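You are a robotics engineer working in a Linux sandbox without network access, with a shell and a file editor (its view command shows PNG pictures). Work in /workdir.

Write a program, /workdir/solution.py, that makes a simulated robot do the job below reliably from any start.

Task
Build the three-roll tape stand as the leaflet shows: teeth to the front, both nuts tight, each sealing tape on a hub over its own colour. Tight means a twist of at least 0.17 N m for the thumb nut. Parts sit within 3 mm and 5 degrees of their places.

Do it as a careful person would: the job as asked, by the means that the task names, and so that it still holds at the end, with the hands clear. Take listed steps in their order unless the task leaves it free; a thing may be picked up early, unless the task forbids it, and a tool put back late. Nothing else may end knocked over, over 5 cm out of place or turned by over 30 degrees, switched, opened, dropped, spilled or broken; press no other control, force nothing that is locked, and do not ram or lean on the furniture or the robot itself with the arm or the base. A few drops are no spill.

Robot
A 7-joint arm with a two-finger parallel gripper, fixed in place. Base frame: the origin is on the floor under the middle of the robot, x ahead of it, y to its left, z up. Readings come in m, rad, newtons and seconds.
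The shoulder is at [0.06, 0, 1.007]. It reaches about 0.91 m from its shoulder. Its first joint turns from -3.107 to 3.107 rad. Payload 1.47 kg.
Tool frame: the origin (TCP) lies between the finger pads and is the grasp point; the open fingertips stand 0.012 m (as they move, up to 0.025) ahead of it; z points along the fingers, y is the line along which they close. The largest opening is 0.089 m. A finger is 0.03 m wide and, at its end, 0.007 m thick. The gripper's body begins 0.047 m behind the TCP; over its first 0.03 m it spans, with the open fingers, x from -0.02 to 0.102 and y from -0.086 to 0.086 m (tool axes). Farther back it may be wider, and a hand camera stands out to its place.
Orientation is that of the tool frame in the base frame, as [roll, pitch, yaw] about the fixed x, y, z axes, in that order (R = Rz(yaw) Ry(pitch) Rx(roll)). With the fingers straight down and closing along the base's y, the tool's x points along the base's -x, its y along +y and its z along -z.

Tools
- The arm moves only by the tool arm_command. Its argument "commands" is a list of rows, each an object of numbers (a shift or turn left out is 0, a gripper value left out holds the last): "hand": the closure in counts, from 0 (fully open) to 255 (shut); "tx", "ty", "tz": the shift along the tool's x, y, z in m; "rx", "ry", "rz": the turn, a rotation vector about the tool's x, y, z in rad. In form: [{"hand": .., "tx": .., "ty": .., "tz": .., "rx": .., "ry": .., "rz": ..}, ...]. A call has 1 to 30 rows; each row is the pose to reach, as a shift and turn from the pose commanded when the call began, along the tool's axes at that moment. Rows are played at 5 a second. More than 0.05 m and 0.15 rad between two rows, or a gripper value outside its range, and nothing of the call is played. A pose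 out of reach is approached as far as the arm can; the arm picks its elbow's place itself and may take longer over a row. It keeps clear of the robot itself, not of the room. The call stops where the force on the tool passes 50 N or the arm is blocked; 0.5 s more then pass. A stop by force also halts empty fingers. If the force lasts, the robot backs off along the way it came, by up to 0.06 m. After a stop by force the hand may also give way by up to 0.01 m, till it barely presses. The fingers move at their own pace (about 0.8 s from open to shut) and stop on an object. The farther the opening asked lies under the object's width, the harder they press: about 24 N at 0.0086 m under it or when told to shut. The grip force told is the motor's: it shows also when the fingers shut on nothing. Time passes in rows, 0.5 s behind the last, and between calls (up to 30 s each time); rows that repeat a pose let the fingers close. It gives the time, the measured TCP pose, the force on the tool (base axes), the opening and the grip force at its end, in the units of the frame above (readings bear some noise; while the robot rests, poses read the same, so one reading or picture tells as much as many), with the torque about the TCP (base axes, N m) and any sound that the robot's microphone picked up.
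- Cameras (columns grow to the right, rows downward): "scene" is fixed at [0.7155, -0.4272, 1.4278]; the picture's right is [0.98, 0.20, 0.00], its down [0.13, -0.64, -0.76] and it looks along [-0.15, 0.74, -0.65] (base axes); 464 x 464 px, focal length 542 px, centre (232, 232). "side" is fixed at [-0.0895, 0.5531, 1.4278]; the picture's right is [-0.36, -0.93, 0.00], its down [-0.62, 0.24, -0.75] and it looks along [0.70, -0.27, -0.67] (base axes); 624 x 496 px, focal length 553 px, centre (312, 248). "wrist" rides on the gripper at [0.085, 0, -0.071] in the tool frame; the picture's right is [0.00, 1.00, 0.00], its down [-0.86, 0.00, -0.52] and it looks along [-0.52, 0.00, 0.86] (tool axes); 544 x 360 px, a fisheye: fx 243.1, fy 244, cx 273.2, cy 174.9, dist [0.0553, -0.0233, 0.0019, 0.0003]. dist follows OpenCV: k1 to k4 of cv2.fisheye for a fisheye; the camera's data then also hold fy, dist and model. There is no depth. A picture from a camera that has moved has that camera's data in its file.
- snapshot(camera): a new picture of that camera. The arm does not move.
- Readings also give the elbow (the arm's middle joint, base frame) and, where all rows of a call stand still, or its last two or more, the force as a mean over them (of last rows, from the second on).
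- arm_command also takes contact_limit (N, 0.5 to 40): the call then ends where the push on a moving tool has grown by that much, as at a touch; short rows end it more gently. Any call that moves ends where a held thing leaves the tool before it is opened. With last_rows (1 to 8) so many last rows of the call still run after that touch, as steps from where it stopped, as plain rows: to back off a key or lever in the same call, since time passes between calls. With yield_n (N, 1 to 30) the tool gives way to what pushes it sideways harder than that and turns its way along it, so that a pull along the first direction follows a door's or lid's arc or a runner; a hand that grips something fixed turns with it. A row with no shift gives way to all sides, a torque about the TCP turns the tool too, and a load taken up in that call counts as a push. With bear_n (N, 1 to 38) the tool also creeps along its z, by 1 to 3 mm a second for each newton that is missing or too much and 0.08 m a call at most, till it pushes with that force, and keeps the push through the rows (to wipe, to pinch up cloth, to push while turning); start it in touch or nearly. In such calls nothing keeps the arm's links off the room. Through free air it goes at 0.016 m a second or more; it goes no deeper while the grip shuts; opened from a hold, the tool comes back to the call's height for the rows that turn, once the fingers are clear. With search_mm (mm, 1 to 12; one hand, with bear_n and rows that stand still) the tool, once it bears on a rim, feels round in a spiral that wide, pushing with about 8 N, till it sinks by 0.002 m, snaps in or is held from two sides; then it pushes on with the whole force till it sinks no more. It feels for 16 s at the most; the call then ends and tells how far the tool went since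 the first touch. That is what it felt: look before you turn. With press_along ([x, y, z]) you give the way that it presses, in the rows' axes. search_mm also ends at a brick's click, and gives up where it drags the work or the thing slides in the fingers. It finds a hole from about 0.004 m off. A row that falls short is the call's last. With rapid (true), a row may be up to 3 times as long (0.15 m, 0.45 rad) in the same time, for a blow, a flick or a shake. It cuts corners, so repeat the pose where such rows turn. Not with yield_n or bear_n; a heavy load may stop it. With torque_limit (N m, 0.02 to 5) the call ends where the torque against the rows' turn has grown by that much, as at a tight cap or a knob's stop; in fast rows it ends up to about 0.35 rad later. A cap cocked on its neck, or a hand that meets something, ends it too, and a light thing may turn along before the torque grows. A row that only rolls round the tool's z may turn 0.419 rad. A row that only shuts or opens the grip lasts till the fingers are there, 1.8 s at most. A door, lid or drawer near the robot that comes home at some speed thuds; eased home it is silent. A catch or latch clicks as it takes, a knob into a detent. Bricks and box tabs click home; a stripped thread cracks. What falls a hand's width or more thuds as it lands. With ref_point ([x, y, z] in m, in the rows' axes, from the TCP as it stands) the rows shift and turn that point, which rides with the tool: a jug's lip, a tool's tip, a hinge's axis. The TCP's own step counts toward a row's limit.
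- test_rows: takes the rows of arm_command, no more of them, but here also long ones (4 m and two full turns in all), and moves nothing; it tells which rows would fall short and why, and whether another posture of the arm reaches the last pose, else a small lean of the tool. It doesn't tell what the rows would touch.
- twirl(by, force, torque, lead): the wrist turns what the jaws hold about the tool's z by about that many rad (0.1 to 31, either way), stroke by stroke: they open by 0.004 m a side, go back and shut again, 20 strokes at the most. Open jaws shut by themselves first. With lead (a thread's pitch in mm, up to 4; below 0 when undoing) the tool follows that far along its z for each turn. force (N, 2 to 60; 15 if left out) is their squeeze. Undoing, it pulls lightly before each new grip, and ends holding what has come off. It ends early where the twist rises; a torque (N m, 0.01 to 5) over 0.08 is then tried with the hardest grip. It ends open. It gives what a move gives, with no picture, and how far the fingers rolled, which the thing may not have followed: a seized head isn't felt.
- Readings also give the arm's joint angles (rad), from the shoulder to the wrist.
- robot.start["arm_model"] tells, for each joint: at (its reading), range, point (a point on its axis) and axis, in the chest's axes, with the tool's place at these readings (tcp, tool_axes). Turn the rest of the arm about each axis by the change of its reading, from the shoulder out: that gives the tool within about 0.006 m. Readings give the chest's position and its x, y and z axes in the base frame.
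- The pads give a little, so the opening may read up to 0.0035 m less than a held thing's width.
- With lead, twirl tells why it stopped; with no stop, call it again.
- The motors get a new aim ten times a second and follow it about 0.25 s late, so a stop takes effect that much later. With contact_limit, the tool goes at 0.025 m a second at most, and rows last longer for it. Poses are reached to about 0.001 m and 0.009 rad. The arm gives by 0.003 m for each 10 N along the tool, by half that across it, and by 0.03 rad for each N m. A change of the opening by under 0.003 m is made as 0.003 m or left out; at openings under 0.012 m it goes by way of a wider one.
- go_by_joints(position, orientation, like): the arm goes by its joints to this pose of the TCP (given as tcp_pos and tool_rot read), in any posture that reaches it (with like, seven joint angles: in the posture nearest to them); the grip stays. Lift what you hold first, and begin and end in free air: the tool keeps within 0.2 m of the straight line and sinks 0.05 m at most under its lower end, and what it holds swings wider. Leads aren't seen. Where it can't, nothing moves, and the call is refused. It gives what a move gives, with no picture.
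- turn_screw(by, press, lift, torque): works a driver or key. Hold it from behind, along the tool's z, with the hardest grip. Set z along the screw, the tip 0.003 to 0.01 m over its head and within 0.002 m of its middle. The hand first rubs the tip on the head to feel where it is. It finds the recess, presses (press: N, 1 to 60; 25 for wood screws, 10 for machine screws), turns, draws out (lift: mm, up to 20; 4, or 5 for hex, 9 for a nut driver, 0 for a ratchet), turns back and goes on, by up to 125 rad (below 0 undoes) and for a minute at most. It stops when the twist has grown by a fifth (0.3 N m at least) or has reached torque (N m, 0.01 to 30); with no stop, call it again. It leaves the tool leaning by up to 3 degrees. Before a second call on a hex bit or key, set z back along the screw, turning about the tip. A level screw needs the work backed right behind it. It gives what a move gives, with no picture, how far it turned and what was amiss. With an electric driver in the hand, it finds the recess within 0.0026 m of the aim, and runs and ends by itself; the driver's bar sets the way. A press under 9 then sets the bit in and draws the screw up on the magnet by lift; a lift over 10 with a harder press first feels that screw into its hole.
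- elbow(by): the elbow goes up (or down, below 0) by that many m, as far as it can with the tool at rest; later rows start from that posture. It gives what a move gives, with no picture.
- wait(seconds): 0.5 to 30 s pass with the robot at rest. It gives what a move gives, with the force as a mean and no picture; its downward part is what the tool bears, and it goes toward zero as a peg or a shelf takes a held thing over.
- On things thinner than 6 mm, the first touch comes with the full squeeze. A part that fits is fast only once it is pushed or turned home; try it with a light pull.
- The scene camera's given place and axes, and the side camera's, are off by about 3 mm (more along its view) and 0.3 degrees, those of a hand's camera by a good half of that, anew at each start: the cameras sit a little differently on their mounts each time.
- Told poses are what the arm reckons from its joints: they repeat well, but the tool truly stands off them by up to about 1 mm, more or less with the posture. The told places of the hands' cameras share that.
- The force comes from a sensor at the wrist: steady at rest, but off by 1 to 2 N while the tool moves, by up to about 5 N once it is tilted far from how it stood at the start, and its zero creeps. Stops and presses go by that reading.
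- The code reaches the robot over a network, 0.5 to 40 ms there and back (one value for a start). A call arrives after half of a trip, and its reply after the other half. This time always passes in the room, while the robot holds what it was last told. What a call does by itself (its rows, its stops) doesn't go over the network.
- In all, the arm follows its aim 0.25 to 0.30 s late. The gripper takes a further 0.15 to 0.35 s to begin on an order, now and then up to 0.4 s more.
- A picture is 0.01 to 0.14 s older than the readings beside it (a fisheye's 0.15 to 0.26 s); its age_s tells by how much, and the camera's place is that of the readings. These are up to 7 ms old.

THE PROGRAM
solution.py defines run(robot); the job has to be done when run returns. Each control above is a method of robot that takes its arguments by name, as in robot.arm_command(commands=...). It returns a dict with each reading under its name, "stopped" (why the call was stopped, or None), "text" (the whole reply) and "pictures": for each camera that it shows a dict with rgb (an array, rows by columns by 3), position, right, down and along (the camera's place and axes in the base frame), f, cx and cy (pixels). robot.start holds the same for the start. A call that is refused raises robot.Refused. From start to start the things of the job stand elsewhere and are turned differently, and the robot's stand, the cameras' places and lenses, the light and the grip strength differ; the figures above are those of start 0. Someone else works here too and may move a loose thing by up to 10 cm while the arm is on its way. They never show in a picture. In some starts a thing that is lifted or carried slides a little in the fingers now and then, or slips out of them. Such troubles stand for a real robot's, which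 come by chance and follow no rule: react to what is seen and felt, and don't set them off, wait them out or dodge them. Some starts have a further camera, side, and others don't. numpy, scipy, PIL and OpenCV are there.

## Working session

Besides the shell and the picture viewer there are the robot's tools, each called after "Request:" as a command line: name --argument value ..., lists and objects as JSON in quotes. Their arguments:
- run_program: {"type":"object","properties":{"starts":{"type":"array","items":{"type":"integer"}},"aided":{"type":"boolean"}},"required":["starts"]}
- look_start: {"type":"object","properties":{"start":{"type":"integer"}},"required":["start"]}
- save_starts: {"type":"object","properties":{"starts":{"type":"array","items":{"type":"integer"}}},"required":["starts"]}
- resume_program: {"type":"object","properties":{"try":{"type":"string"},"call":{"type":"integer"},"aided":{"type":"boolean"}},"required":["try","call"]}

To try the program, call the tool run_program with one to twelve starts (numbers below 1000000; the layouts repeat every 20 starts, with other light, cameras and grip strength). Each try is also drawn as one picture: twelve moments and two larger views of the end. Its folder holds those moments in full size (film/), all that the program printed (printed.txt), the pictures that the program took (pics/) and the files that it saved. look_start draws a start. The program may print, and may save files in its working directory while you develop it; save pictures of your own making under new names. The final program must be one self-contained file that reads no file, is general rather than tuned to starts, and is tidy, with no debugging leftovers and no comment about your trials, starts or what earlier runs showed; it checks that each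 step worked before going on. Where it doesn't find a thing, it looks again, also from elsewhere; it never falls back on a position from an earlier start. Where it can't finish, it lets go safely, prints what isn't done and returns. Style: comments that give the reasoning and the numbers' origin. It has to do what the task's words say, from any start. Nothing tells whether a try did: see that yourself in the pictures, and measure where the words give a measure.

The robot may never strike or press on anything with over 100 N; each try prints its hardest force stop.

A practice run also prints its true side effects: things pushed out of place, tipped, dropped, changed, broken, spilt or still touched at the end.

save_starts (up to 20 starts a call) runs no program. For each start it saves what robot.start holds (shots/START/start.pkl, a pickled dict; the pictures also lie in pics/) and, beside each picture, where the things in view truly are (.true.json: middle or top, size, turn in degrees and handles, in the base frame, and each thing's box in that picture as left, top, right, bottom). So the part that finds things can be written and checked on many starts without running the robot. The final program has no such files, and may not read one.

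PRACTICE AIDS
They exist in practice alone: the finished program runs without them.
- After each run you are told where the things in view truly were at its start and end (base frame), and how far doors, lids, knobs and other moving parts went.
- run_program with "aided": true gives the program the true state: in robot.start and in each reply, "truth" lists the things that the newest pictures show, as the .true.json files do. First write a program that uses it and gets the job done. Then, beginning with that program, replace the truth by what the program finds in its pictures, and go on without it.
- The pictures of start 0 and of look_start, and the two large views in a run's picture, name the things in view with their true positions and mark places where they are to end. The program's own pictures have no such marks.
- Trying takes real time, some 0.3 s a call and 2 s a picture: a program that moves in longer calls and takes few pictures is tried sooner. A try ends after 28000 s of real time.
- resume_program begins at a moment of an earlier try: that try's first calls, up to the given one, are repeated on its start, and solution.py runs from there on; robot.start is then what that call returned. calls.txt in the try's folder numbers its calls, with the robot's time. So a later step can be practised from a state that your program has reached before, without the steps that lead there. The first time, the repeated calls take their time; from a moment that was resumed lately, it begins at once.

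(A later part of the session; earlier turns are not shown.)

```bash
cd /workdir && wc -l src/*.py dev/*.py && cat src/g_job.py
```

```text
    93 src/a_head.py
   319 src/b_shapes.py
   248 src/c_vision.py
   171 src/d_arm.py
   224 src/e_job.py
    65 src/f_grasps.py
   450 src/g_job.py
     9 dev/calls.py
    30 dev/cam.py
    14 dev/lay.py
    25 dev/m1.py
    16 dev/m2.py
    49 dev/m3.py
  1570 dev/main.py
    76 dev/meas.py
     9 dev/mont.py
    37 dev/mv.py
    15 dev/ortho.py
    93 dev/rec.py
    28 dev/show.py
    18 dev/t1.py
    11 dev/t2.py
    12 dev/t3.py
     4 dev/t4.py
    37 dev/t5.py
     8 dev/t6.py
     4 dev/wrap.py
  3635 total


# ---------------------------------------------------------------- picking and placing

def backed(tool, by):
    return tool @ shift(z=-by)


class Handler(Bench):
    def __init__(self, robot):
        super().__init__(robot)
        self.handling = handlings()
        self.grasp = None

    def room(self, tool, grasp, part):
        """How many mm the hand keeps from the desk and from all parts but this one."""
        hand = hand_shape(grasp.width, grasp.opening)
        room = hand.span(tool)[0] - self.desk
        for shape, pose in self.others(part):
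            if room > 0:
                room = min(room, separation(hand, tool, shape, pose))
        return room

    def easiest(self, part, poses, grasp, bound, fall=0):
        """Of the part's poses, the one where the grasp leaves the hand most room and the arm most ease."""
        ranked = []
        for pose in poses:
            tool = pose @ grasp.pose
            if tool[2, 2] < -np.cos(68 * DEG) and abs(tool[2, 1]) < 0.72:
                room = self.room(shift(z=fall) @ tool, grasp, part)
                if room > 0:
                    ranked.append((max(10 - room, 0) / 20 + max(2 - room, 0) / 2 + 3 * abs(tool[2, 1]), pose))
        best, least = None, bound
        for cost, pose in sorted(ranked, key=lambda entry: entry[0]):
            if cost < least:
                tool = pose @ grasp.pose
                cost += self.arm.posture(self.aloft(tool), [tool], bound=least - cost)[1]
            if cost < least:
                best, least = pose, cost
        return best, least

    def choose(self, part, grasps, ends, fall=0):
        """The best way to take the part where it lies and put it at one of the ends, or None."""
        starts = [part.pose @ alike for alike in part.shape.symmetries]
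        best, least = None, 30.0
        for grasp in sorted(grasps, key=lambda grasp: grasp.cost):
            start, taking = self.easiest(part, starts, grasp, least - grasp.cost)
            if start is not None:
                end, putting = self.easiest(part, ends, grasp, least - grasp.cost - taking, fall)
                if end is not None:
                    best, least = Way(grasp, start, end), grasp.cost + taking + putting
        return best

    def places(self, part):
        """Lists of free poses to lay the part down in, the most useful attitude first."""
        if part.shape in (TAPE, ROLL):
            free = [self.holder.pose @ pose for pose in RAIL_PLACES]
            return [[pose @ yaw for pose in free if self.fits_in(part, shift(z=12) @ pose, 3) for yaw in yaws(20)]]
        # What lies between the things that stand on the desk is desk too.
        corners = np.vstack([place(pose, shape.corners)[:, :2] for shape, pose in self.others(part)])
        rim = ConvexHull(corners).equations
        spots = []
        for x, y in itertools.product(*map(np.arange, corners.min(0), corners.max(0), (20, 20))):
            reach = self.arm.reach(shift(x, y))
            if (rim @ (x, y, 1)).max() < -30 and 300 < reach < 640:
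                room = min(shape.clearance(place(inv(pose), [(x, y, self.desk + 3)]))
                           for shape, pose in self.others(part))
                spots.append((min(room, 80) - abs(reach - 450) / 10, shift(x, y, self.desk)))
        chosen = []
        for _, pose in sorted(spots, key=lambda entry: -entry[0]):
            if len(chosen) < 3 and all(apart(pose, other) > 50 for other in chosen):
                chosen.append(pose)
        lists = [[at @ shift(z=-part.shape.span(rest)[0]) @ yaw @ rest for at in chosen for yaw in yaws(30)]
                 for rest in self.handling[part.shape].rests]
        return [[pose for pose in poses if self.fits_in(part, pose, 8)
                 and separation(part.shape, pose, BASE, self.base.pose) > 8] for poses in lists]

    def tool_for(self, pose):
        return pose @ inv(self.grip)

    def holds(self):
        """Whether the part is still between the fingers; if not, it counts as lost."""
        self.arm.rest()
        if self.held and self.arm.width < 0.35 * self.grasp.width:
            self.held.pose = self.arm.pose @ self.grip
            self.held.lost, self.held = True, None
        return self.held is not None

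    def regrip(self, view):
        """Refits the held part, which may have slid and turned in the plane of the pads."""
        if not self.holds():
            raise Trouble("a part slipped out of the fingers")
        part, held = self.held, view.tool @ self.grip
        fits = []
        for x, z in [(0, 0), *itertools.product((-8, -4, 0, 4, 8), (-1, 3, 7, 11, 15))]:
            slid = np.hypot(x, z)
            spread = (2, 1, 2, 0.005, 0.04, 0.01) if slid else (1, 1, 1, 0.005, 0.01, 0.01)
            pose, support = refine([view], part.shape, view.tool @ shift(x, 0, z) @ self.grip, spread, axes=view.tool)
            fits.append((support - (0.04 + 0.002 * slid if slid else 0), pose))
        merit, pose = max(fits, key=lambda fit: fit[0])
        part.pose = pose if merit > 0.22 else held
        self.grip = inv(view.tool) @ part.pose

    def pick(self, part, way):
        arm, grasp = self.arm, way.grasp
        part.pose = way.start
        self.go(shift(z=10) @ backed(part.pose @ grasp.pose, 60), [part.pose @ grasp.pose], grasp.opening)
        first = self.look()
        self.track(part, [first], 5)
        arm.move(shift(z=5) @ backed(part.pose @ grasp.pose, 25))
        second = self.look()
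        self.track(part, [second], 3)
        self.track(part, [first, second])
        part.lost = True  # until the fingers have it
        if arm.feel(part.pose @ grasp.pose, 6) > 4:
            arm.move(backed(arm.aim, 30))
            raise Trouble(f"the fingers met something at the {part.shape.name}")
        arm.jaws(0)
        if not -5 < arm.width - grasp.width < 3:  # the pads give by up to 3.5 mm
            arm.jaws(grasp.opening)
            raise Trouble(f"the fingers missed the {part.shape.name}")
        self.held, self.grasp, self.grip = part, grasp, inv(arm.pose) @ part.pose
        part.lost = False
        arm.move(shift(z=15) @ arm.aim, 5)
        self.rise()
        self.regrip(self.look())

    def carry(self, end, above):
        """Brings the held part over its end pose."""
        last, goal = self.tool_for(end), self.tool_for(shift(z=above) @ end)
        if self.held.shape is ROLL and self.grip[2, 2] < -0.3:
            # The hub is loose in the roll, but with upright fingers its flange stays on top however the wrist spins.
            upright = spot(goal) @ turn(Z, heading(goal)) @ DOWN
            if self.arm.posture(self.aloft(upright), [goal, last])[1] < 30:
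                self.rise()
                self.arm.travel(self.aloft(upright), [goal, last])
                return self.arm.move(goal)
        self.go(goal, [last])

    def let_go(self):
        part, arm = self.held, self.arm
        part.pose, part.lost = arm.pose @ self.grip, True  # until it has been seen at rest
        arm.jaws(self.grasp.width + self.handling[part.shape].release)
        self.held = None
        arm.move(shift(z=20) @ arm.aim, 10)
        arm.move(shift(z=30) @ arm.aim)

    def lay(self, end):
        self.carry(end, 25)
        self.regrip(self.look())
        self.arm.move(self.tool_for(shift(z=10) @ end), 10)
        self.arm.feel(self.tool_for(shift(z=-2) @ end), 3)
        self.let_go()

    def shunt(self, part):
        """Lays the part down in the open, in an attitude from which it can be fitted or turned further."""
        for ends in self.places(part):
            way = self.choose(part, self.handling[part.shape].turning, ends)
            if way:
                self.pick(part, way)
                return self.lay(way.end)
        raise Trouble(f"the {part.shape.name} can't be taken where it lies")

    def set_aside(self):
        """Lays down what the fingers hold, as it is held."""
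        part = self.held
        grasp = self.grasp._replace(pose=inv(self.grip))
        for ends in self.places(part):
            end, _ = self.easiest(part, ends, grasp, 30.0, fall=4)
            if end is not None:
                return self.lay(end)
        self.arm.feel(shift(z=self.desk - part.shape.span(self.arm.pose @ self.grip)[0]) @ self.arm.pose)
        self.let_go()

    def offer(self, target, seat):
        """Lines the held part up over its seat by what the camera sees and lowers it. Tells if it got there."""
        arm, handling = self.arm, self.handling[self.held.shape]
        self.carry(target.pose @ seat, handling.looks[0])
        for height in handling.looks[1:]:
            view = self.look()
            self.regrip(view)
            self.track(target, [view], 2 if target is self.base else 4)
            arm.move(self.tool_for(shift(z=height) @ target.pose @ seat), 15)
        goal = self.tool_for(target.pose @ seat)
        arm.feel(shift(z=-1.5) @ goal)
        if not handling.fall and arm.pose[2, 3] - goal[2, 3] > 2 and self.holds():
            arm.play([arm.aim] * 3, bear_n=6, search_mm=3, press_along=(-arm.pose[2, :3]).tolist())
        return arm.pose[2, 3] - goal[2, 3] < max(handling.fall, 2.5)

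    def transfer(self, part, target, seats):
        """Takes the part to one of the seats on the target or, if no grasp serves for that, a step nearer."""
        handling = self.handling[part.shape]
        way = self.choose(part, handling.fitting, [target.pose @ seat for seat in seats], handling.fall or 2)
        if not way:
            return self.shunt(part)
        seat = inv(target.pose) @ way.end
        self.pick(part, way)
        for _ in range(4):
            try:
                if self.offer(target, seat):
                    break
            except Trouble:
                if not (target.lost and self.holds()):
                    raise
                self.find(target)
        else:
            raise Trouble(f"the {part.shape.name} doesn't go in")
        self.let_go()
        self.confirm(part, target, seat)

    def confirm(self, part, target, seat):
        """Looks whether the part sits; unless it clearly does, it stays lost, to be looked at from all round."""
        view = self.look()
        part.pose = target.pose @ seat
        self.track(target, [view])
        part.pose = target.pose @ seat
        poses = [shift(z=height) @ part.pose for height in (0, 4, 8)]
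        pose, support = self.best_of(part, [view], poses, (1, 1, 2, 0.02, 0.02, 0.01))
        part.lost = support < part.plain or not sits(part.shape, pose, part.pose)


def sits(shape, pose, seat):
    """Inside the task's 3 mm and 5 degrees by what the camera may err; and fully down."""
    step, angle = shape.offset(seat, pose)
    return np.linalg.norm(step) < 2.6 and abs(step[2]) < 1.6 and angle < 3.5 * DEG


# ---------------------------------------------------------------- the job

NUT_SEATS = [shift(x, STUD_Y, POST_TOP + 15) for x in (-STUD_X, STUD_X)]  # on the 8 mm bar
THREAD = 5.0  # a nut slips down its stud till this far over its seat; the pitch is 0.8 mm


class Job(Handler):
    def __init__(self, robot):
        super().__init__(robot)
        self.tapes = []      # from the left bay to the right
        self.spare = {}      # for each roll, the hub that is in it
        self.inspected = False

    def match_colours(self, patches, views):
        """Pairs tapes and patches so that their hues agree best."""
        face = 22 * Shape.spokes(Z, 24) + 12 * Z
        tapes = self.of(TAPE)
        tints = {tape: unit(sum(view.tint(place(tape.pose, face)) for view in views)) for tape in tapes}
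        self.tapes = max(itertools.permutations(tapes),
                         key=lambda order: sum(tints[tape] @ unit(patch) for tape, patch in zip(order, patches)))

    def draw_base(self):
        """Draws the base nearer if the wrist would have to go beyond 690 mm; it reaches 724."""
        arm, base = self.arm, self.base
        # The wrist is over the studs, and 135 mm to the right of a roll, for which the hand leans.
        spots = [(x, STUD_Y, 0) for x in (-STUD_X, STUD_X)] + [(SLOTS[0], 0, 0), (BAYS[2] + 135, AXLE_Y, 0)]

        def farthest(pose):
            return np.linalg.norm((place(pose, spots) - arm.shoulder)[:, :2], axis=1).max()

        if farthest(base.pose) < 690 or self.on_base():
            return False
        points = np.vstack([place(pose, shape.points) for shape, pose in self.others(base)])
        points[:, 2] = self.desk + 10

        def cost(step):
            pose = base.pose @ nudge(step)
            return (np.hypot(*step[:2]) + 100 * abs(step[5])
                    + 5 * max(35 - BASE.clearance(place(inv(pose), points)), 0))

        ticks = range(-120, 121, 15)
        steps = [(x, y, 0, 0, 0, yaw * DEG) for x in ticks for y in ticks for yaw in range(-45, 46, 15)]
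        goal = base.pose @ nudge(min((step for step in steps if farthest(base.pose @ nudge(step)) < 680), key=cost))
        # The fingers go into the two middle slots and take the 29 mm between them.
        grasps = [pinch(lean / 20, shift(z=BASE_TOP) @ turn(Z, yaw * DEG), lean, 29, (15, 6 - lean / 4), 6)
                  for yaw in (90, -90) for lean in (0, 10)]
        way = self.choose(base, grasps, [goal])
        if not way:
            raise Trouble("the base is out of reach")
        grasp = way.grasp.pose
        self.go(shift(z=70) @ base.pose @ grasp, [base.pose @ grasp, goal @ grasp], 35)
        self.track(base, [self.look()], 5)
        arm.move(shift(z=15) @ base.pose @ grasp)
        base.lost = True
        if arm.feel(base.pose @ grasp) > 3:
            raise Trouble("the fingers missed the base's slots")
        arm.jaws(0)
        try:
            arm.move(shift(z=6) @ arm.aim, 2)
            arm.move(shift(z=6) @ goal @ grasp, 8)
            arm.move(goal @ grasp, 2)
        finally:
            arm.jaws(35)
            base.pose = arm.pose @ inv(grasp)
        arm.move(shift(z=70) @ arm.aim)
        self.track(base, [self.look()], 5)
        return True

    def tighten(self, nut, seat):
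        """Runs the nut down its thread, then turns on in steps till the wrist reads a clear excess of twist."""
        arm = self.arm
        # The fingertips cover the nut's upper 5.5 mm, which keeps them over the bar's blade.
        grasp = pinch(0, shift(z=7), 0, 24, (15, 5.5)).pose
        axis = shift(z=nut.pose[2, 3] - (self.base.pose @ seat)[2, 3]) @ seat
        axis = min((axis @ yaw for yaw in yaws(30)), key=lambda pose: arm.posture(self.base.pose @ pose @ grasp)[1]
                   + abs(np.sin((heading(self.base.pose @ pose) - arm.azimuth(nut.pose)) / 2)))
        self.go(shift(z=30) @ self.base.pose @ axis @ grasp, [self.base.pose @ axis @ grasp], 36)
        view = self.look()
        self.track(self.base, [view])
        self.track(nut, [view])
        nut.lost = True
        if arm.feel(self.base.pose @ axis @ grasp) > 3:
            raise Trouble("the fingers met something at the thumb nut")
        for _ in range(5):
            arm.read(arm.robot.twirl(by=31, torque=0.2, lead=0.8))
            if arm.stopped:
                break
        twists = [0.0]
        if arm.stopped and "twist" in arm.stopped:
            arm.rest()
            zero = arm.torque[2]
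            arm.jaws(0)
            # The twist grows by about 0.03 N m a step and reads to 0.02; the fingers slip near 0.35.
            while len(twists) < 9 and min(twists[-2:]) < 0.23:
                arm.play([arm.aim @ turn(Z, 0.025 * k) for k in (1, 2, 3)])
                twists.append(arm.torque[2] - zero)
        arm.jaws(34)
        arm.move(shift(z=45) @ arm.aim)
        nut.tight = max(twists) > 0.2
        self.confirm(nut, self.base, seat)

    def fit_roll(self, tape, x):
        """One move toward the tape's seat: onto the rails, then a hub into it, then both into the stand."""
        if tape.shape is ROLL:
            # The flange goes to the right, with the tape and flange together centred in the bay.
            return self.transfer(tape, self.base, [shift(x - 0.75, AXLE_Y, AXLE_Z) @ TIPPED])
        if abs(tape.pose[2, 2]) < 0.995 or abs(tape.pose[2, 3] - self.desk - 37) > 3:
            return self.shunt(tape)
        tape.pose = spot(tape.pose)
        hub = min(self.of(HUB), key=lambda hub: apart(hub.pose, tape.pose) + 1000 * hub.lost)
        if hub.lost:
            self.find(hub)
        if not sits(HUB, hub.pose, tape.pose):
            self.transfer(hub, tape, yaws(20))
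        if not hub.lost and sits(HUB, hub.pose, tape.pose):
            self.parts.remove(hub)
            tape.shape = ROLL

    def find_roll(self, tape):
        """Finds a tape that was on its hub, and sees whether it still is."""
        tape.shape = TAPE
        if not any(hub.lost for hub in self.of(HUB)):
            self.parts.append(Part(HUB, tape.pose, lost=True))
        hub = next(hub for hub in self.of(HUB) if hub.lost)
        views = self.find(tape)
        poses = [tape.pose @ flip @ shift(z=out) for flip in TAPE.flips for out in (0, 4, 8, 14)]
        pose, support = self.best_of(hub, views, poses, (1, 1, 2, 0.01, 0.01, 0.01))
        hub.pose = tape.pose
        if support > 0.5 and pose[2, 2] > -0.2:
            self.parts.remove(hub)
            tape.shape = ROLL
            tape.pose = settled(ROLL, tape.pose @ (SAME if pose[:3, 2] @ tape.pose[:3, 2] > 0 else DOWN))

    def inspect(self):
        """Looks the stand over from all round; what doesn't show where it should counts as lost."""
        views = self.circle(self.base.pose, 140)
        self.track(self.base, views)
        for part in self.on_base():
            part.pose, support = self.best_of(part, views, [part.pose], (1, 1, 1, 0.01, 0.01, 0.01))
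            part.lost = support < 0.75 * part.plain
        self.inspected = True

    def sitting(self, shape, seat):
        return next((part for part in self.of(shape)
                     if not part.lost and sits(shape, part.pose, self.base.pose @ seat)), None)

    def missing(self):
        """The leaflet's steps that aren't done, in order, each with the action that furthers it."""
        steps, taken = [], []

        def fit(shape, seats):
            free = [part for part in self.of(shape) if part not in taken]
            self.transfer(free[0], self.base, seats)

        rod_seats = [shift(0, ROD_Y, ROD_Z) @ yaw @ TIPPED for yaw in yaws(180)]
        for shape, seats in [*((PLATE, [shift(x, 0, SLOT_FLOOR)]) for x in SLOTS),
                             (ROD, rod_seats), (BAR, [shift(0, STUD_Y, POST_TOP)])]:
            taken.append(self.sitting(shape, seats[0]))
            if not taken[-1]:
                steps.append((f"fitting a {shape.name}", functools.partial(fit, shape, seats)))
        for seat in NUT_SEATS:
            heights = [self.sitting(NUT, shift(z=height) @ seat) for height in (0, THREAD / 2, THREAD)]
            nut = next(filter(None, heights), None)
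            taken.append(nut)
            if not nut:
                seats = [shift(z=THREAD) @ seat @ yaw for yaw in yaws(30)]
                steps.append(("fitting a thumb nut", functools.partial(fit, NUT, seats)))
            elif not (nut.tight and heights[0]):
                steps.append(("tightening a thumb nut", functools.partial(self.tighten, nut, seat)))
        for tape, x in zip(self.tapes, BAYS):
            if tape is not self.sitting(ROLL, shift(x - 0.75, AXLE_Y, AXLE_Z) @ TIPPED):
                steps.append(("fitting a roll of tape", functools.partial(self.fit_roll, tape, x)))
        return steps

    def advance(self):
        """Makes one move toward the finished stand. Returns False once there is none left."""
        if self.holds():
            self.set_aside()
        for part in list(self.parts):
            if part.lost and part.shape is ROLL:
                self.find_roll(part)
            elif part.lost and part.shape is not HUB:  # a hub may be hidden under its tape for now
                self.find(part)
        if self.draw_base():
            return True
        steps = self.missing()
        if steps:
            self.inspected = False
            steps[0][1]()
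        elif self.inspected:
            return False
        else:
            self.inspect()
        return True

    def build(self):
        self.match_colours(*self.survey())
        troubles = 0
        for _ in range(60):  # 18 moves if all goes well
            try:
                if not self.advance():
                    return
            except (Trouble, self.arm.robot.Refused) as trouble:
                print(f"Trying again: {trouble}")
                troubles += 1
                if troubles > 15:
                    break


def run(robot):
    job = Job(robot)
    try:
        job.build()
    except (Trouble, robot.Refused) as trouble:
        print(f"Giving up: {trouble}")
    try:
        if job.holds():
            job.set_aside()
        job.rise()
    except (Trouble, robot.Refused) as trouble:
        print(f"The hand could not be cleared: {trouble}")
    left = [name for name, _ in job.missing()] if job.tapes else ["everything"]
    print("Not done: " + ", ".join(left) if left else "The tape stand is built.")
```

```bash
cd /workdir && cat src/a_head.py src/b_shapes.py
```

```text
"""Builds the three-roll tape stand: plates, guide rod, tear bar, nuts, rolls on hubs.

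The program keeps a model of where every part is and always does the leaflet's first missing
step. A part that was moved, slipped or did not go home is searched for and taken up again
from wherever it lies. Parts are found with the wrist camera by matching edge models, since
sunlight can bleach their colours.

Lengths are in mm throughout; only class Arm speaks metres. A pose is a 4 x 4 matrix, in the
robot's base frame unless it is said to be in a part's.
"""
import copy
import functools
import itertools
from collections import namedtuple

import cv2
import numpy as np
from scipy.spatial import ConvexHull
from scipy.spatial.transform import Rotation

X, Y, Z = np.eye(3)
DEG = np.pi / 180
SAME = np.eye(4)


class Trouble(Exception):
    """A step did not work out."""


# ---------------------------------------------------------------- poses

def shift(x=0.0, y=0.0, z=0.0):
    pose = np.eye(4)
    pose[:3, 3] = x, y, z
    return pose


def turn(axis, angle):
    pose = np.eye(4)
    pose[:3, :3] = cv2.Rodrigues(np.asarray(axis, float) * angle)[0]
    return pose


def yaws(step, span=360):
    return [turn(Z, angle * DEG) for angle in np.arange(0, span, step)]


def frame(origin, axes):
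    pose = shift(*origin)
    pose[:3, :3] = Rotation.from_matrix(np.transpose(axes)).as_matrix()
    return pose


def nudge(step):
    """The pose for a shift and a rotation vector, six numbers in all."""
    return shift(*step[:3]) @ turn(step[3:], 1.0)


def gap(a, b):
    """Shift and rotation vector from pose a to pose b, along a's axes."""
    rel = inv(a) @ b
    return np.r_[rel[:3, 3], Rotation.from_matrix(rel[:3, :3]).as_rotvec()]


def inv(pose):
    return np.linalg.inv(pose)


def place(pose, points):
    return np.asarray(points, float) @ pose[:3, :3].T + pose[:3, 3]


def spot(pose):
    """The pose's place, with the base frame's axes."""
    return shift(*pose[:3, 3])


def heading(pose):
    return np.arctan2(pose[1, 0], pose[0, 0])


def apart(a, b):
    """Level distance between two poses."""
    return np.linalg.norm(a[:2, 3] - b[:2, 3])


def unit(v):
    return v / (np.linalg.norm(v, axis=-1, keepdims=True) + 1e-12)


DOWN = turn(X, np.pi)  # fingers straight down, the camera's side toward +x
ABOUT = turn(Z, np.pi)
TIPPED, ROLLED = turn(Y, np.pi / 2), turn(X, np.pi / 2)


# ---------------------------------------------------------------- models of the parts

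class Shape:
    """A part as sampled edges, to match in pictures, and convex solids, which hide and collide."""

    def __init__(self, name, step=4.0, round_=False, flips=(), lookalikes=(), lies=(SAME,)):
        self.name, self.step = name, step
        self.round = round_            # alike all round its z axis
        self.flips = [SAME, *flips]    # further turns that leave it as it is
        self.lookalikes = [SAME, *lookalikes]  # turns that change only its details
        self.lies = lies               # the ways it can lie on a level top, the usual one first
        self.points, self.tangents, self.corners = np.zeros((3, 0, 3))
        self.barrels, self.solids = [], []

    def line(self, a, b):
        a, b = np.array(a, float), np.array(b, float)
        n = max(1, round(np.linalg.norm(b - a) / self.step))
        self.points = np.vstack([self.points, a + np.outer((np.arange(n) + 0.5) / n, b - a)])
        self.tangents = np.vstack([self.tangents, np.tile(unit(b - a), (n, 1))])

    def path(self, corners):
        for a, b in zip(corners, corners[1:]):
            self.line(a, b)

    def rectangle(self, x, y, z, wide, deep):
        self.path([(x + i * wide / 2, y + j * deep / 2, z)
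                   for i, j in ((1, 1), (1, -1), (-1, -1), (-1, 1), (1, 1))])

    @staticmethod
    def spokes(axis, n):
        u = unit(np.cross(axis, np.eye(3)[abs(axis).argmin()]))
        angles = np.arange(n) * 2 * np.pi / n
        return np.outer(np.cos(angles), u) + np.outer(np.sin(angles), np.cross(axis, u))

    def ring(self, centre, radius):
        spokes = self.spokes(Z, max(10, round(2 * np.pi * radius / self.step)))
        self.points = np.vstack([self.points, centre + radius * spokes])
        self.tangents = np.vstack([self.tangents, np.cross(Z, spokes)])

    def solid(self, corners):
        self.corners = np.vstack([self.corners, corners])
        self.solids.append(np.unique(ConvexHull(corners).equations.round(6), axis=0))

    def block(self, xs, ys, zs):
        self.solid(list(itertools.product(xs, ys, zs)))

    def board(self, x, y, top, wide, deep):
        """A block that stands on the desk, with its upper edges."""
        self.rectangle(x, y, top, wide, deep)
        self.block((x - wide / 2, x + wide / 2), (y - deep / 2, y + deep / 2), (0, top))

    def barrel(self, a, b, radius, outlined=True):
        a, b = np.array(a, float), np.array(b, float)
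        rim = radius * self.spokes(unit(b - a), 16)
        self.solid(np.vstack([a + rim, b + rim]))
        if outlined:
            self.barrels.append((a, b, radius, max(1, round(np.linalg.norm(b - a) / self.step))))

    def add(self, other, pose=SAME):
        self.points = np.vstack([self.points, place(pose, other.points)])
        self.tangents = np.vstack([self.tangents, other.tangents @ pose[:3, :3].T])
        self.corners = np.vstack([self.corners, place(pose, other.corners)])
        self.solids += [planes @ inv(pose) for planes in other.solids]
        self.barrels += [(place(pose, a), place(pose, b), *rest) for a, b, *rest in other.barrels]
        return self

    def radius(self):
        return np.linalg.norm(self.corners, axis=1).max()

    def symmetries(self):
        return [spin @ flip for flip in self.flips for spin in (yaws(15) if self.round else [SAME])]

    def span(self, pose):
        """The heights of its lowest and highest points."""
        heights = place(pose, self.corners)[:, 2]
        return heights.min(), heights.max()

    def offset(self, a, b):
        """The shift from pose a to pose b, and the angle between them as far as it makes a difference."""
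        turns = [(inv(a) @ b @ flip)[:3, :3] for flip in self.flips]
        cosine = max(turned[2, 2] if self.round else (turned.trace() - 1) / 2 for turned in turns)
        return b[:3, 3] - a[:3, 3], np.arccos(np.clip(cosine, -1, 1))

    def hides(self, eye, points):
        """Which points a solid hides from the eye. Solids shrink by 0.3 mm to spare their own edges."""
        hidden = np.zeros(len(points), bool)
        for planes in self.solids:
            room = -(planes[:, :3] @ eye + planes[:, 3] + 0.3)
            rate = (points - eye) @ planes[:, :3].T
            cross = room / np.where(rate == 0, 1e-9, rate)
            enter = np.where(rate < 0, cross, 0).max(1).clip(0)
            hidden |= enter < np.where(rate >= 0, cross, 1).min(1).clip(max=1)
        return hidden

    def clearance(self, points):
        """About how far the nearest of the points stays outside the solids."""
        return min((points @ planes[:, :3].T + planes[:, 3]).max(1).min() for planes in self.solids)

    def outline(self, eye):
        """Points and tangents of the edges and barrel contours that the eye sees."""
        points, tangents = [self.points], [self.tangents]
        for a, b, radius, n in self.barrels:
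            along = unit(b - a)
            out = eye - a - along * ((eye - a) @ along)
            lean = radius / max(np.linalg.norm(out), radius)
            for side in (-1, 1) if lean < 1 else ():
                rim = lean * unit(out) + side * np.sqrt(1 - lean ** 2) * np.cross(along, unit(out))
                points.append(a + radius * rim + np.outer((np.arange(n) + 0.5) / n, b - a))
                tangents.append(np.tile(along, (n, 1)))
        points, tangents = np.vstack(points), np.vstack(tangents)
        seen = ~self.hides(eye, points)
        return points[seen], tangents[seen]


def separation(shape, pose, other, other_pose):
    """About how far two things are apart; below zero where they overlap."""
    rel = inv(pose) @ other_pose
    coarse = np.linalg.norm(rel[:3, 3]) - shape.radius - other.radius
    if coarse > 40:
        return coarse
    return min(shape.clearance(place(rel, np.vstack([other.points, other.corners]))),
               other.clearance(place(inv(rel), np.vstack([shape.points, shape.corners]))))


# Sizes were measured on the kit. The base's axes: x to the right, y to the back, z up from the desk.
DESK = 730.0  # a first guess for the search; the look at the base measures it
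BASE_TOP, SLOT_FLOOR, POST_TOP, STUD_TOP = 24.0, 14.0, 58.0, 79.0
SLOTS = (-63.0, -21.0, 21.0, 63.0)
BAYS = (-42.0, 0.0, 42.0)
STUD_X, STUD_Y = 88.0, -50.0
ROD_Y, ROD_Z = -22.0, SLOT_FLOOR + 38.0      # the rod's axis in the plates' front notches
AXLE_Y, AXLE_Z = 24.0, SLOT_FLOOR + 45.5     # a hub's axis in their rear notches


def base_shape():
    s = Shape("base", 5.0, lookalikes=[ABOUT])
    s.board(0, 0, BASE_TOP, 208, 144)
    for x in SLOTS:
        s.rectangle(x, 0, BASE_TOP, 13, 121.3)
    s.step = 3.0
    for x in BAYS:
        s.rectangle(x, AXLE_Y, BASE_TOP, 24, 30)  # the colour patches
    for x in (-STUD_X, STUD_X):
        s.barrel((x, STUD_Y, BASE_TOP), (x, STUD_Y, POST_TOP), 8)
        s.ring((x, STUD_Y, POST_TOP), 8)
        s.barrel((x, STUD_Y, POST_TOP), (x, STUD_Y, STUD_TOP), 3, outlined=False)
    return s


def plate_shape():
    """Origin in the middle of the lower edge, axes as the base's once the plate stands in it."""
    s = Shape("cheek plate", 3.0, lookalikes=[ABOUT], lies=[SAME, TIPPED, inv(TIPPED), ROLLED, inv(ROLLED), DOWN])
    front = [(-60, 44), (-29, 44), (-26.4, 40), (-26.4, 34)]
    middle = [(-17.6, 34), (-17.6, 41), (0, 56), (18, 56), (20.5, 52), (20.5, 42.5)]
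    rear = [(27.5, 42.5), (27.5, 52), (30, 56), (48, 56), (60, 40)]
    profile = [(-60, 0)] + front + middle + rear + [(60, 0)]
    for x in (-6, 6):
        s.path([(x, y, z) for y, z in profile + profile[:1]])
    for y, z in profile:
        s.line((-6, y, z), (6, y, z))
    for piece in (front, middle, rear, [(-60, 34), (60, 34)], [(20, 42.5), (28, 42.5)]):
        s.solid([(x, y, h) for x in (-6, 6) for y, z in piece for h in (0, z)])
    return s


def rod_shape():
    """Origin in the middle, z along it. The chromed shaft mirrors the room, so the caps count most."""
    s = Shape("guide rod", 2.0, round_=True, flips=[DOWN], lies=[TIPPED])
    for side in (-1, 1):
        s.barrel(side * 71 * Z, side * 85 * Z, 7)
        s.ring(side * 71 * Z, 7)
        s.ring(side * 85 * Z, 7)
    s.step = 6.0
    for z in range(-71, 70, 24):  # in pieces, so that collision tests meet corners all along it
        s.barrel(z * Z, min(z + 24, 71) * Z, 4)
    return s


def bar_shape():
    """Origin in the middle of the underside, x along it, the toothed blade along the -y edge."""
    s = Shape("tear bar", 4.0, lookalikes=[ABOUT],
              lies=[SAME, ROLLED, inv(ROLLED), turn(X, -163 * DEG), TIPPED, inv(TIPPED)])
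    s.line((-100, 10, 8), (100, 10, 8))
    s.line((-73, -9.5, 14), (73, -9.5, 14))
    s.rectangle(0, 0, 0, 200, 20)
    s.step = 2.0
    for side in (-1, 1):
        s.path([(side * 75, -10, 8), (side * 100, -10, 8), (side * 100, 10, 8)])
        for z in (0.4, 7.9):
            s.ring((side * STUD_X, 0, z), 3.2)
    s.block((-100, 100), (-10, 10), (0.2, 8))
    s.block((-73, 73), (-10, -9), (0.2, 14))
    return s


def nut_shape():
    """Origin in the middle."""
    s = Shape("thumb nut", 2.0, round_=True, flips=[DOWN], lies=[SAME, TIPPED])
    s.barrel(-7 * Z, 7 * Z, 11.8)
    for side in (-1, 1):
        s.ring(side * 7 * Z, 11.8)
        s.ring(side * 7 * Z, 3)
    return s


def hub_shape():
    """Origin in the middle of the barrel, z toward the flange. Loose, it lies on two of its rims."""
    s = Shape("roll hub", 2.0, round_=True, lies=[turn(Y, tilt * DEG) for tilt in (0, 82, 42, 153, 180)])
    s.ring(13.5 * Z, 15.5)
    s.barrel(12 * Z, 13.5 * Z, 15.5, outlined=False)
    s.barrel(-12 * Z, 12 * Z, 12)
    s.ring(-12 * Z, 12)
    s.barrel(-20 * Z, 20 * Z, 3, outlined=False)
    return s


def tape_shape(name="sealing tape", cored=True):
    """Origin in the middle."""
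    s = Shape(name, 3.0, round_=True, flips=cored * [DOWN], lies=[SAME, TIPPED])
    s.barrel(-12 * Z, 12 * Z, 29)
    for side in (-1, 1):
        s.ring(side * 12 * Z, 29)
        if cored or side < 0:
            s.ring(side * 12 * Z, 12.8)
    return s


def rack_shape():
    s = Shape("plate rack")
    s.board(0, 0, 14, 144, 140)
    for x in (-54, -18, 18, 54):
        s.rectangle(x, 0, 14, 14, 122)
    return s


def cradle_shape():
    s = Shape("rest of rod and bar")
    s.board(0, 0, 4, 220, 100)
    for x in (-54, 54):
        s.board(x, 0, 16, 7, 100)
        s.block((x - 3.5, x + 3.5), (18, 38), (16, 21))
    return s


def holder_shape():
    s = Shape("roll holder")
    s.board(0, 0, 14, 140, 256)
    for x in (8.5, 48.5):
        s.board(x, 0, 25, 6, 246)
    for y in (-90, 0, 90):
        s.ring((-46, y, 14), 3.7)
    return s


BASE, PLATE, ROD, BAR = base_shape(), plate_shape(), rod_shape(), bar_shape()
NUT, HUB, TAPE = nut_shape(), hub_shape(), tape_shape()
ROLL = tape_shape("tape on its hub", cored=False).add(HUB)
RACK, CRADLE, HOLDER = rack_shape(), cradle_shape(), holder_shape()
RAIL_PLACES = [shift(28.5, y, 37) for y in (-90, 0, 90)]

# The kit's holders, and where each has room for which part.
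STATIONS = (
    (RACK, [(PLATE, shift(x, 0, 6)) for x in (-54, -18, 18, 54)]),
    (CRADLE, [(ROD, shift(0, 28, 20) @ TIPPED), (BAR, shift(0, -22, 16))]),
    (HOLDER, [(TAPE, pose) for pose in RAIL_PLACES] + [(HUB, shift(-46, y, 26)) for y in (-90, 0, 90)]),
)


# ---------------------------------------------------------------- models of the hand

def tip_reach(width):
    """How far the fingertips stand ahead of the TCP: they swing on links 55 mm long (12 to 25 mm)."""
    return np.sqrt(55 ** 2 - (width / 2 - 9) ** 2) - 29.4


def pads_shape(width):
    """The edges of the two finger pads that face the wrist camera, in the tool frame."""
    s = Shape("pads", 1.5)
    tip, half = tip_reach(width) - 2.2, 14.6
    for side in (-1, 1):
        inner = side * (width / 2 + 0.1)
        s.line((-half, inner, tip - 32), (-half, inner, tip - 3))
        s.line((-half + 3, inner, tip), (half - 3, inner, tip))
    return s


@functools.lru_cache(maxsize=None)
def fingers_shape(width, opening, margin=0.0):
    """What pads, brackets and links sweep between two openings, and a margin round the pads."""
    s = Shape("fingers")
    tip, inner, outer = tip_reach(width), width / 2, opening / 2
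    for side in (-1, 1):
        s.block((-15 - margin, 15 + margin), (side * (inner - margin / 2), side * (outer + 7 + margin)),
                (tip - 42, tip + margin / 3))
        s.block((-12, 12), (side * inner, side * (outer + 15)), (tip - 50, tip - 13))
        links = ((inner, tip - 38), (outer + 19, tip - 38), (outer + 45, tip - 62), (0, -70), (70, -70))
        s.solid([(x, side * y, z) for x in (-18, 18) for y, z in links])
    return s


def body_shape():
    """The gripper's body with its camera, and the wrist behind them."""
    s = Shape("body", 6.0)
    s.block((-20, 102), (-45, 45), (-77, -47))
    s.rectangle(41, 0, -47, 122, 90)
    s.barrel(-77 * Z, -250 * Z, 42, outlined=False)
    return s


BODY = body_shape()


@functools.lru_cache(maxsize=None)
def hand_shape(width, opening):
    return Shape("hand").add(fingers_shape(width, opening)).add(BODY)
```

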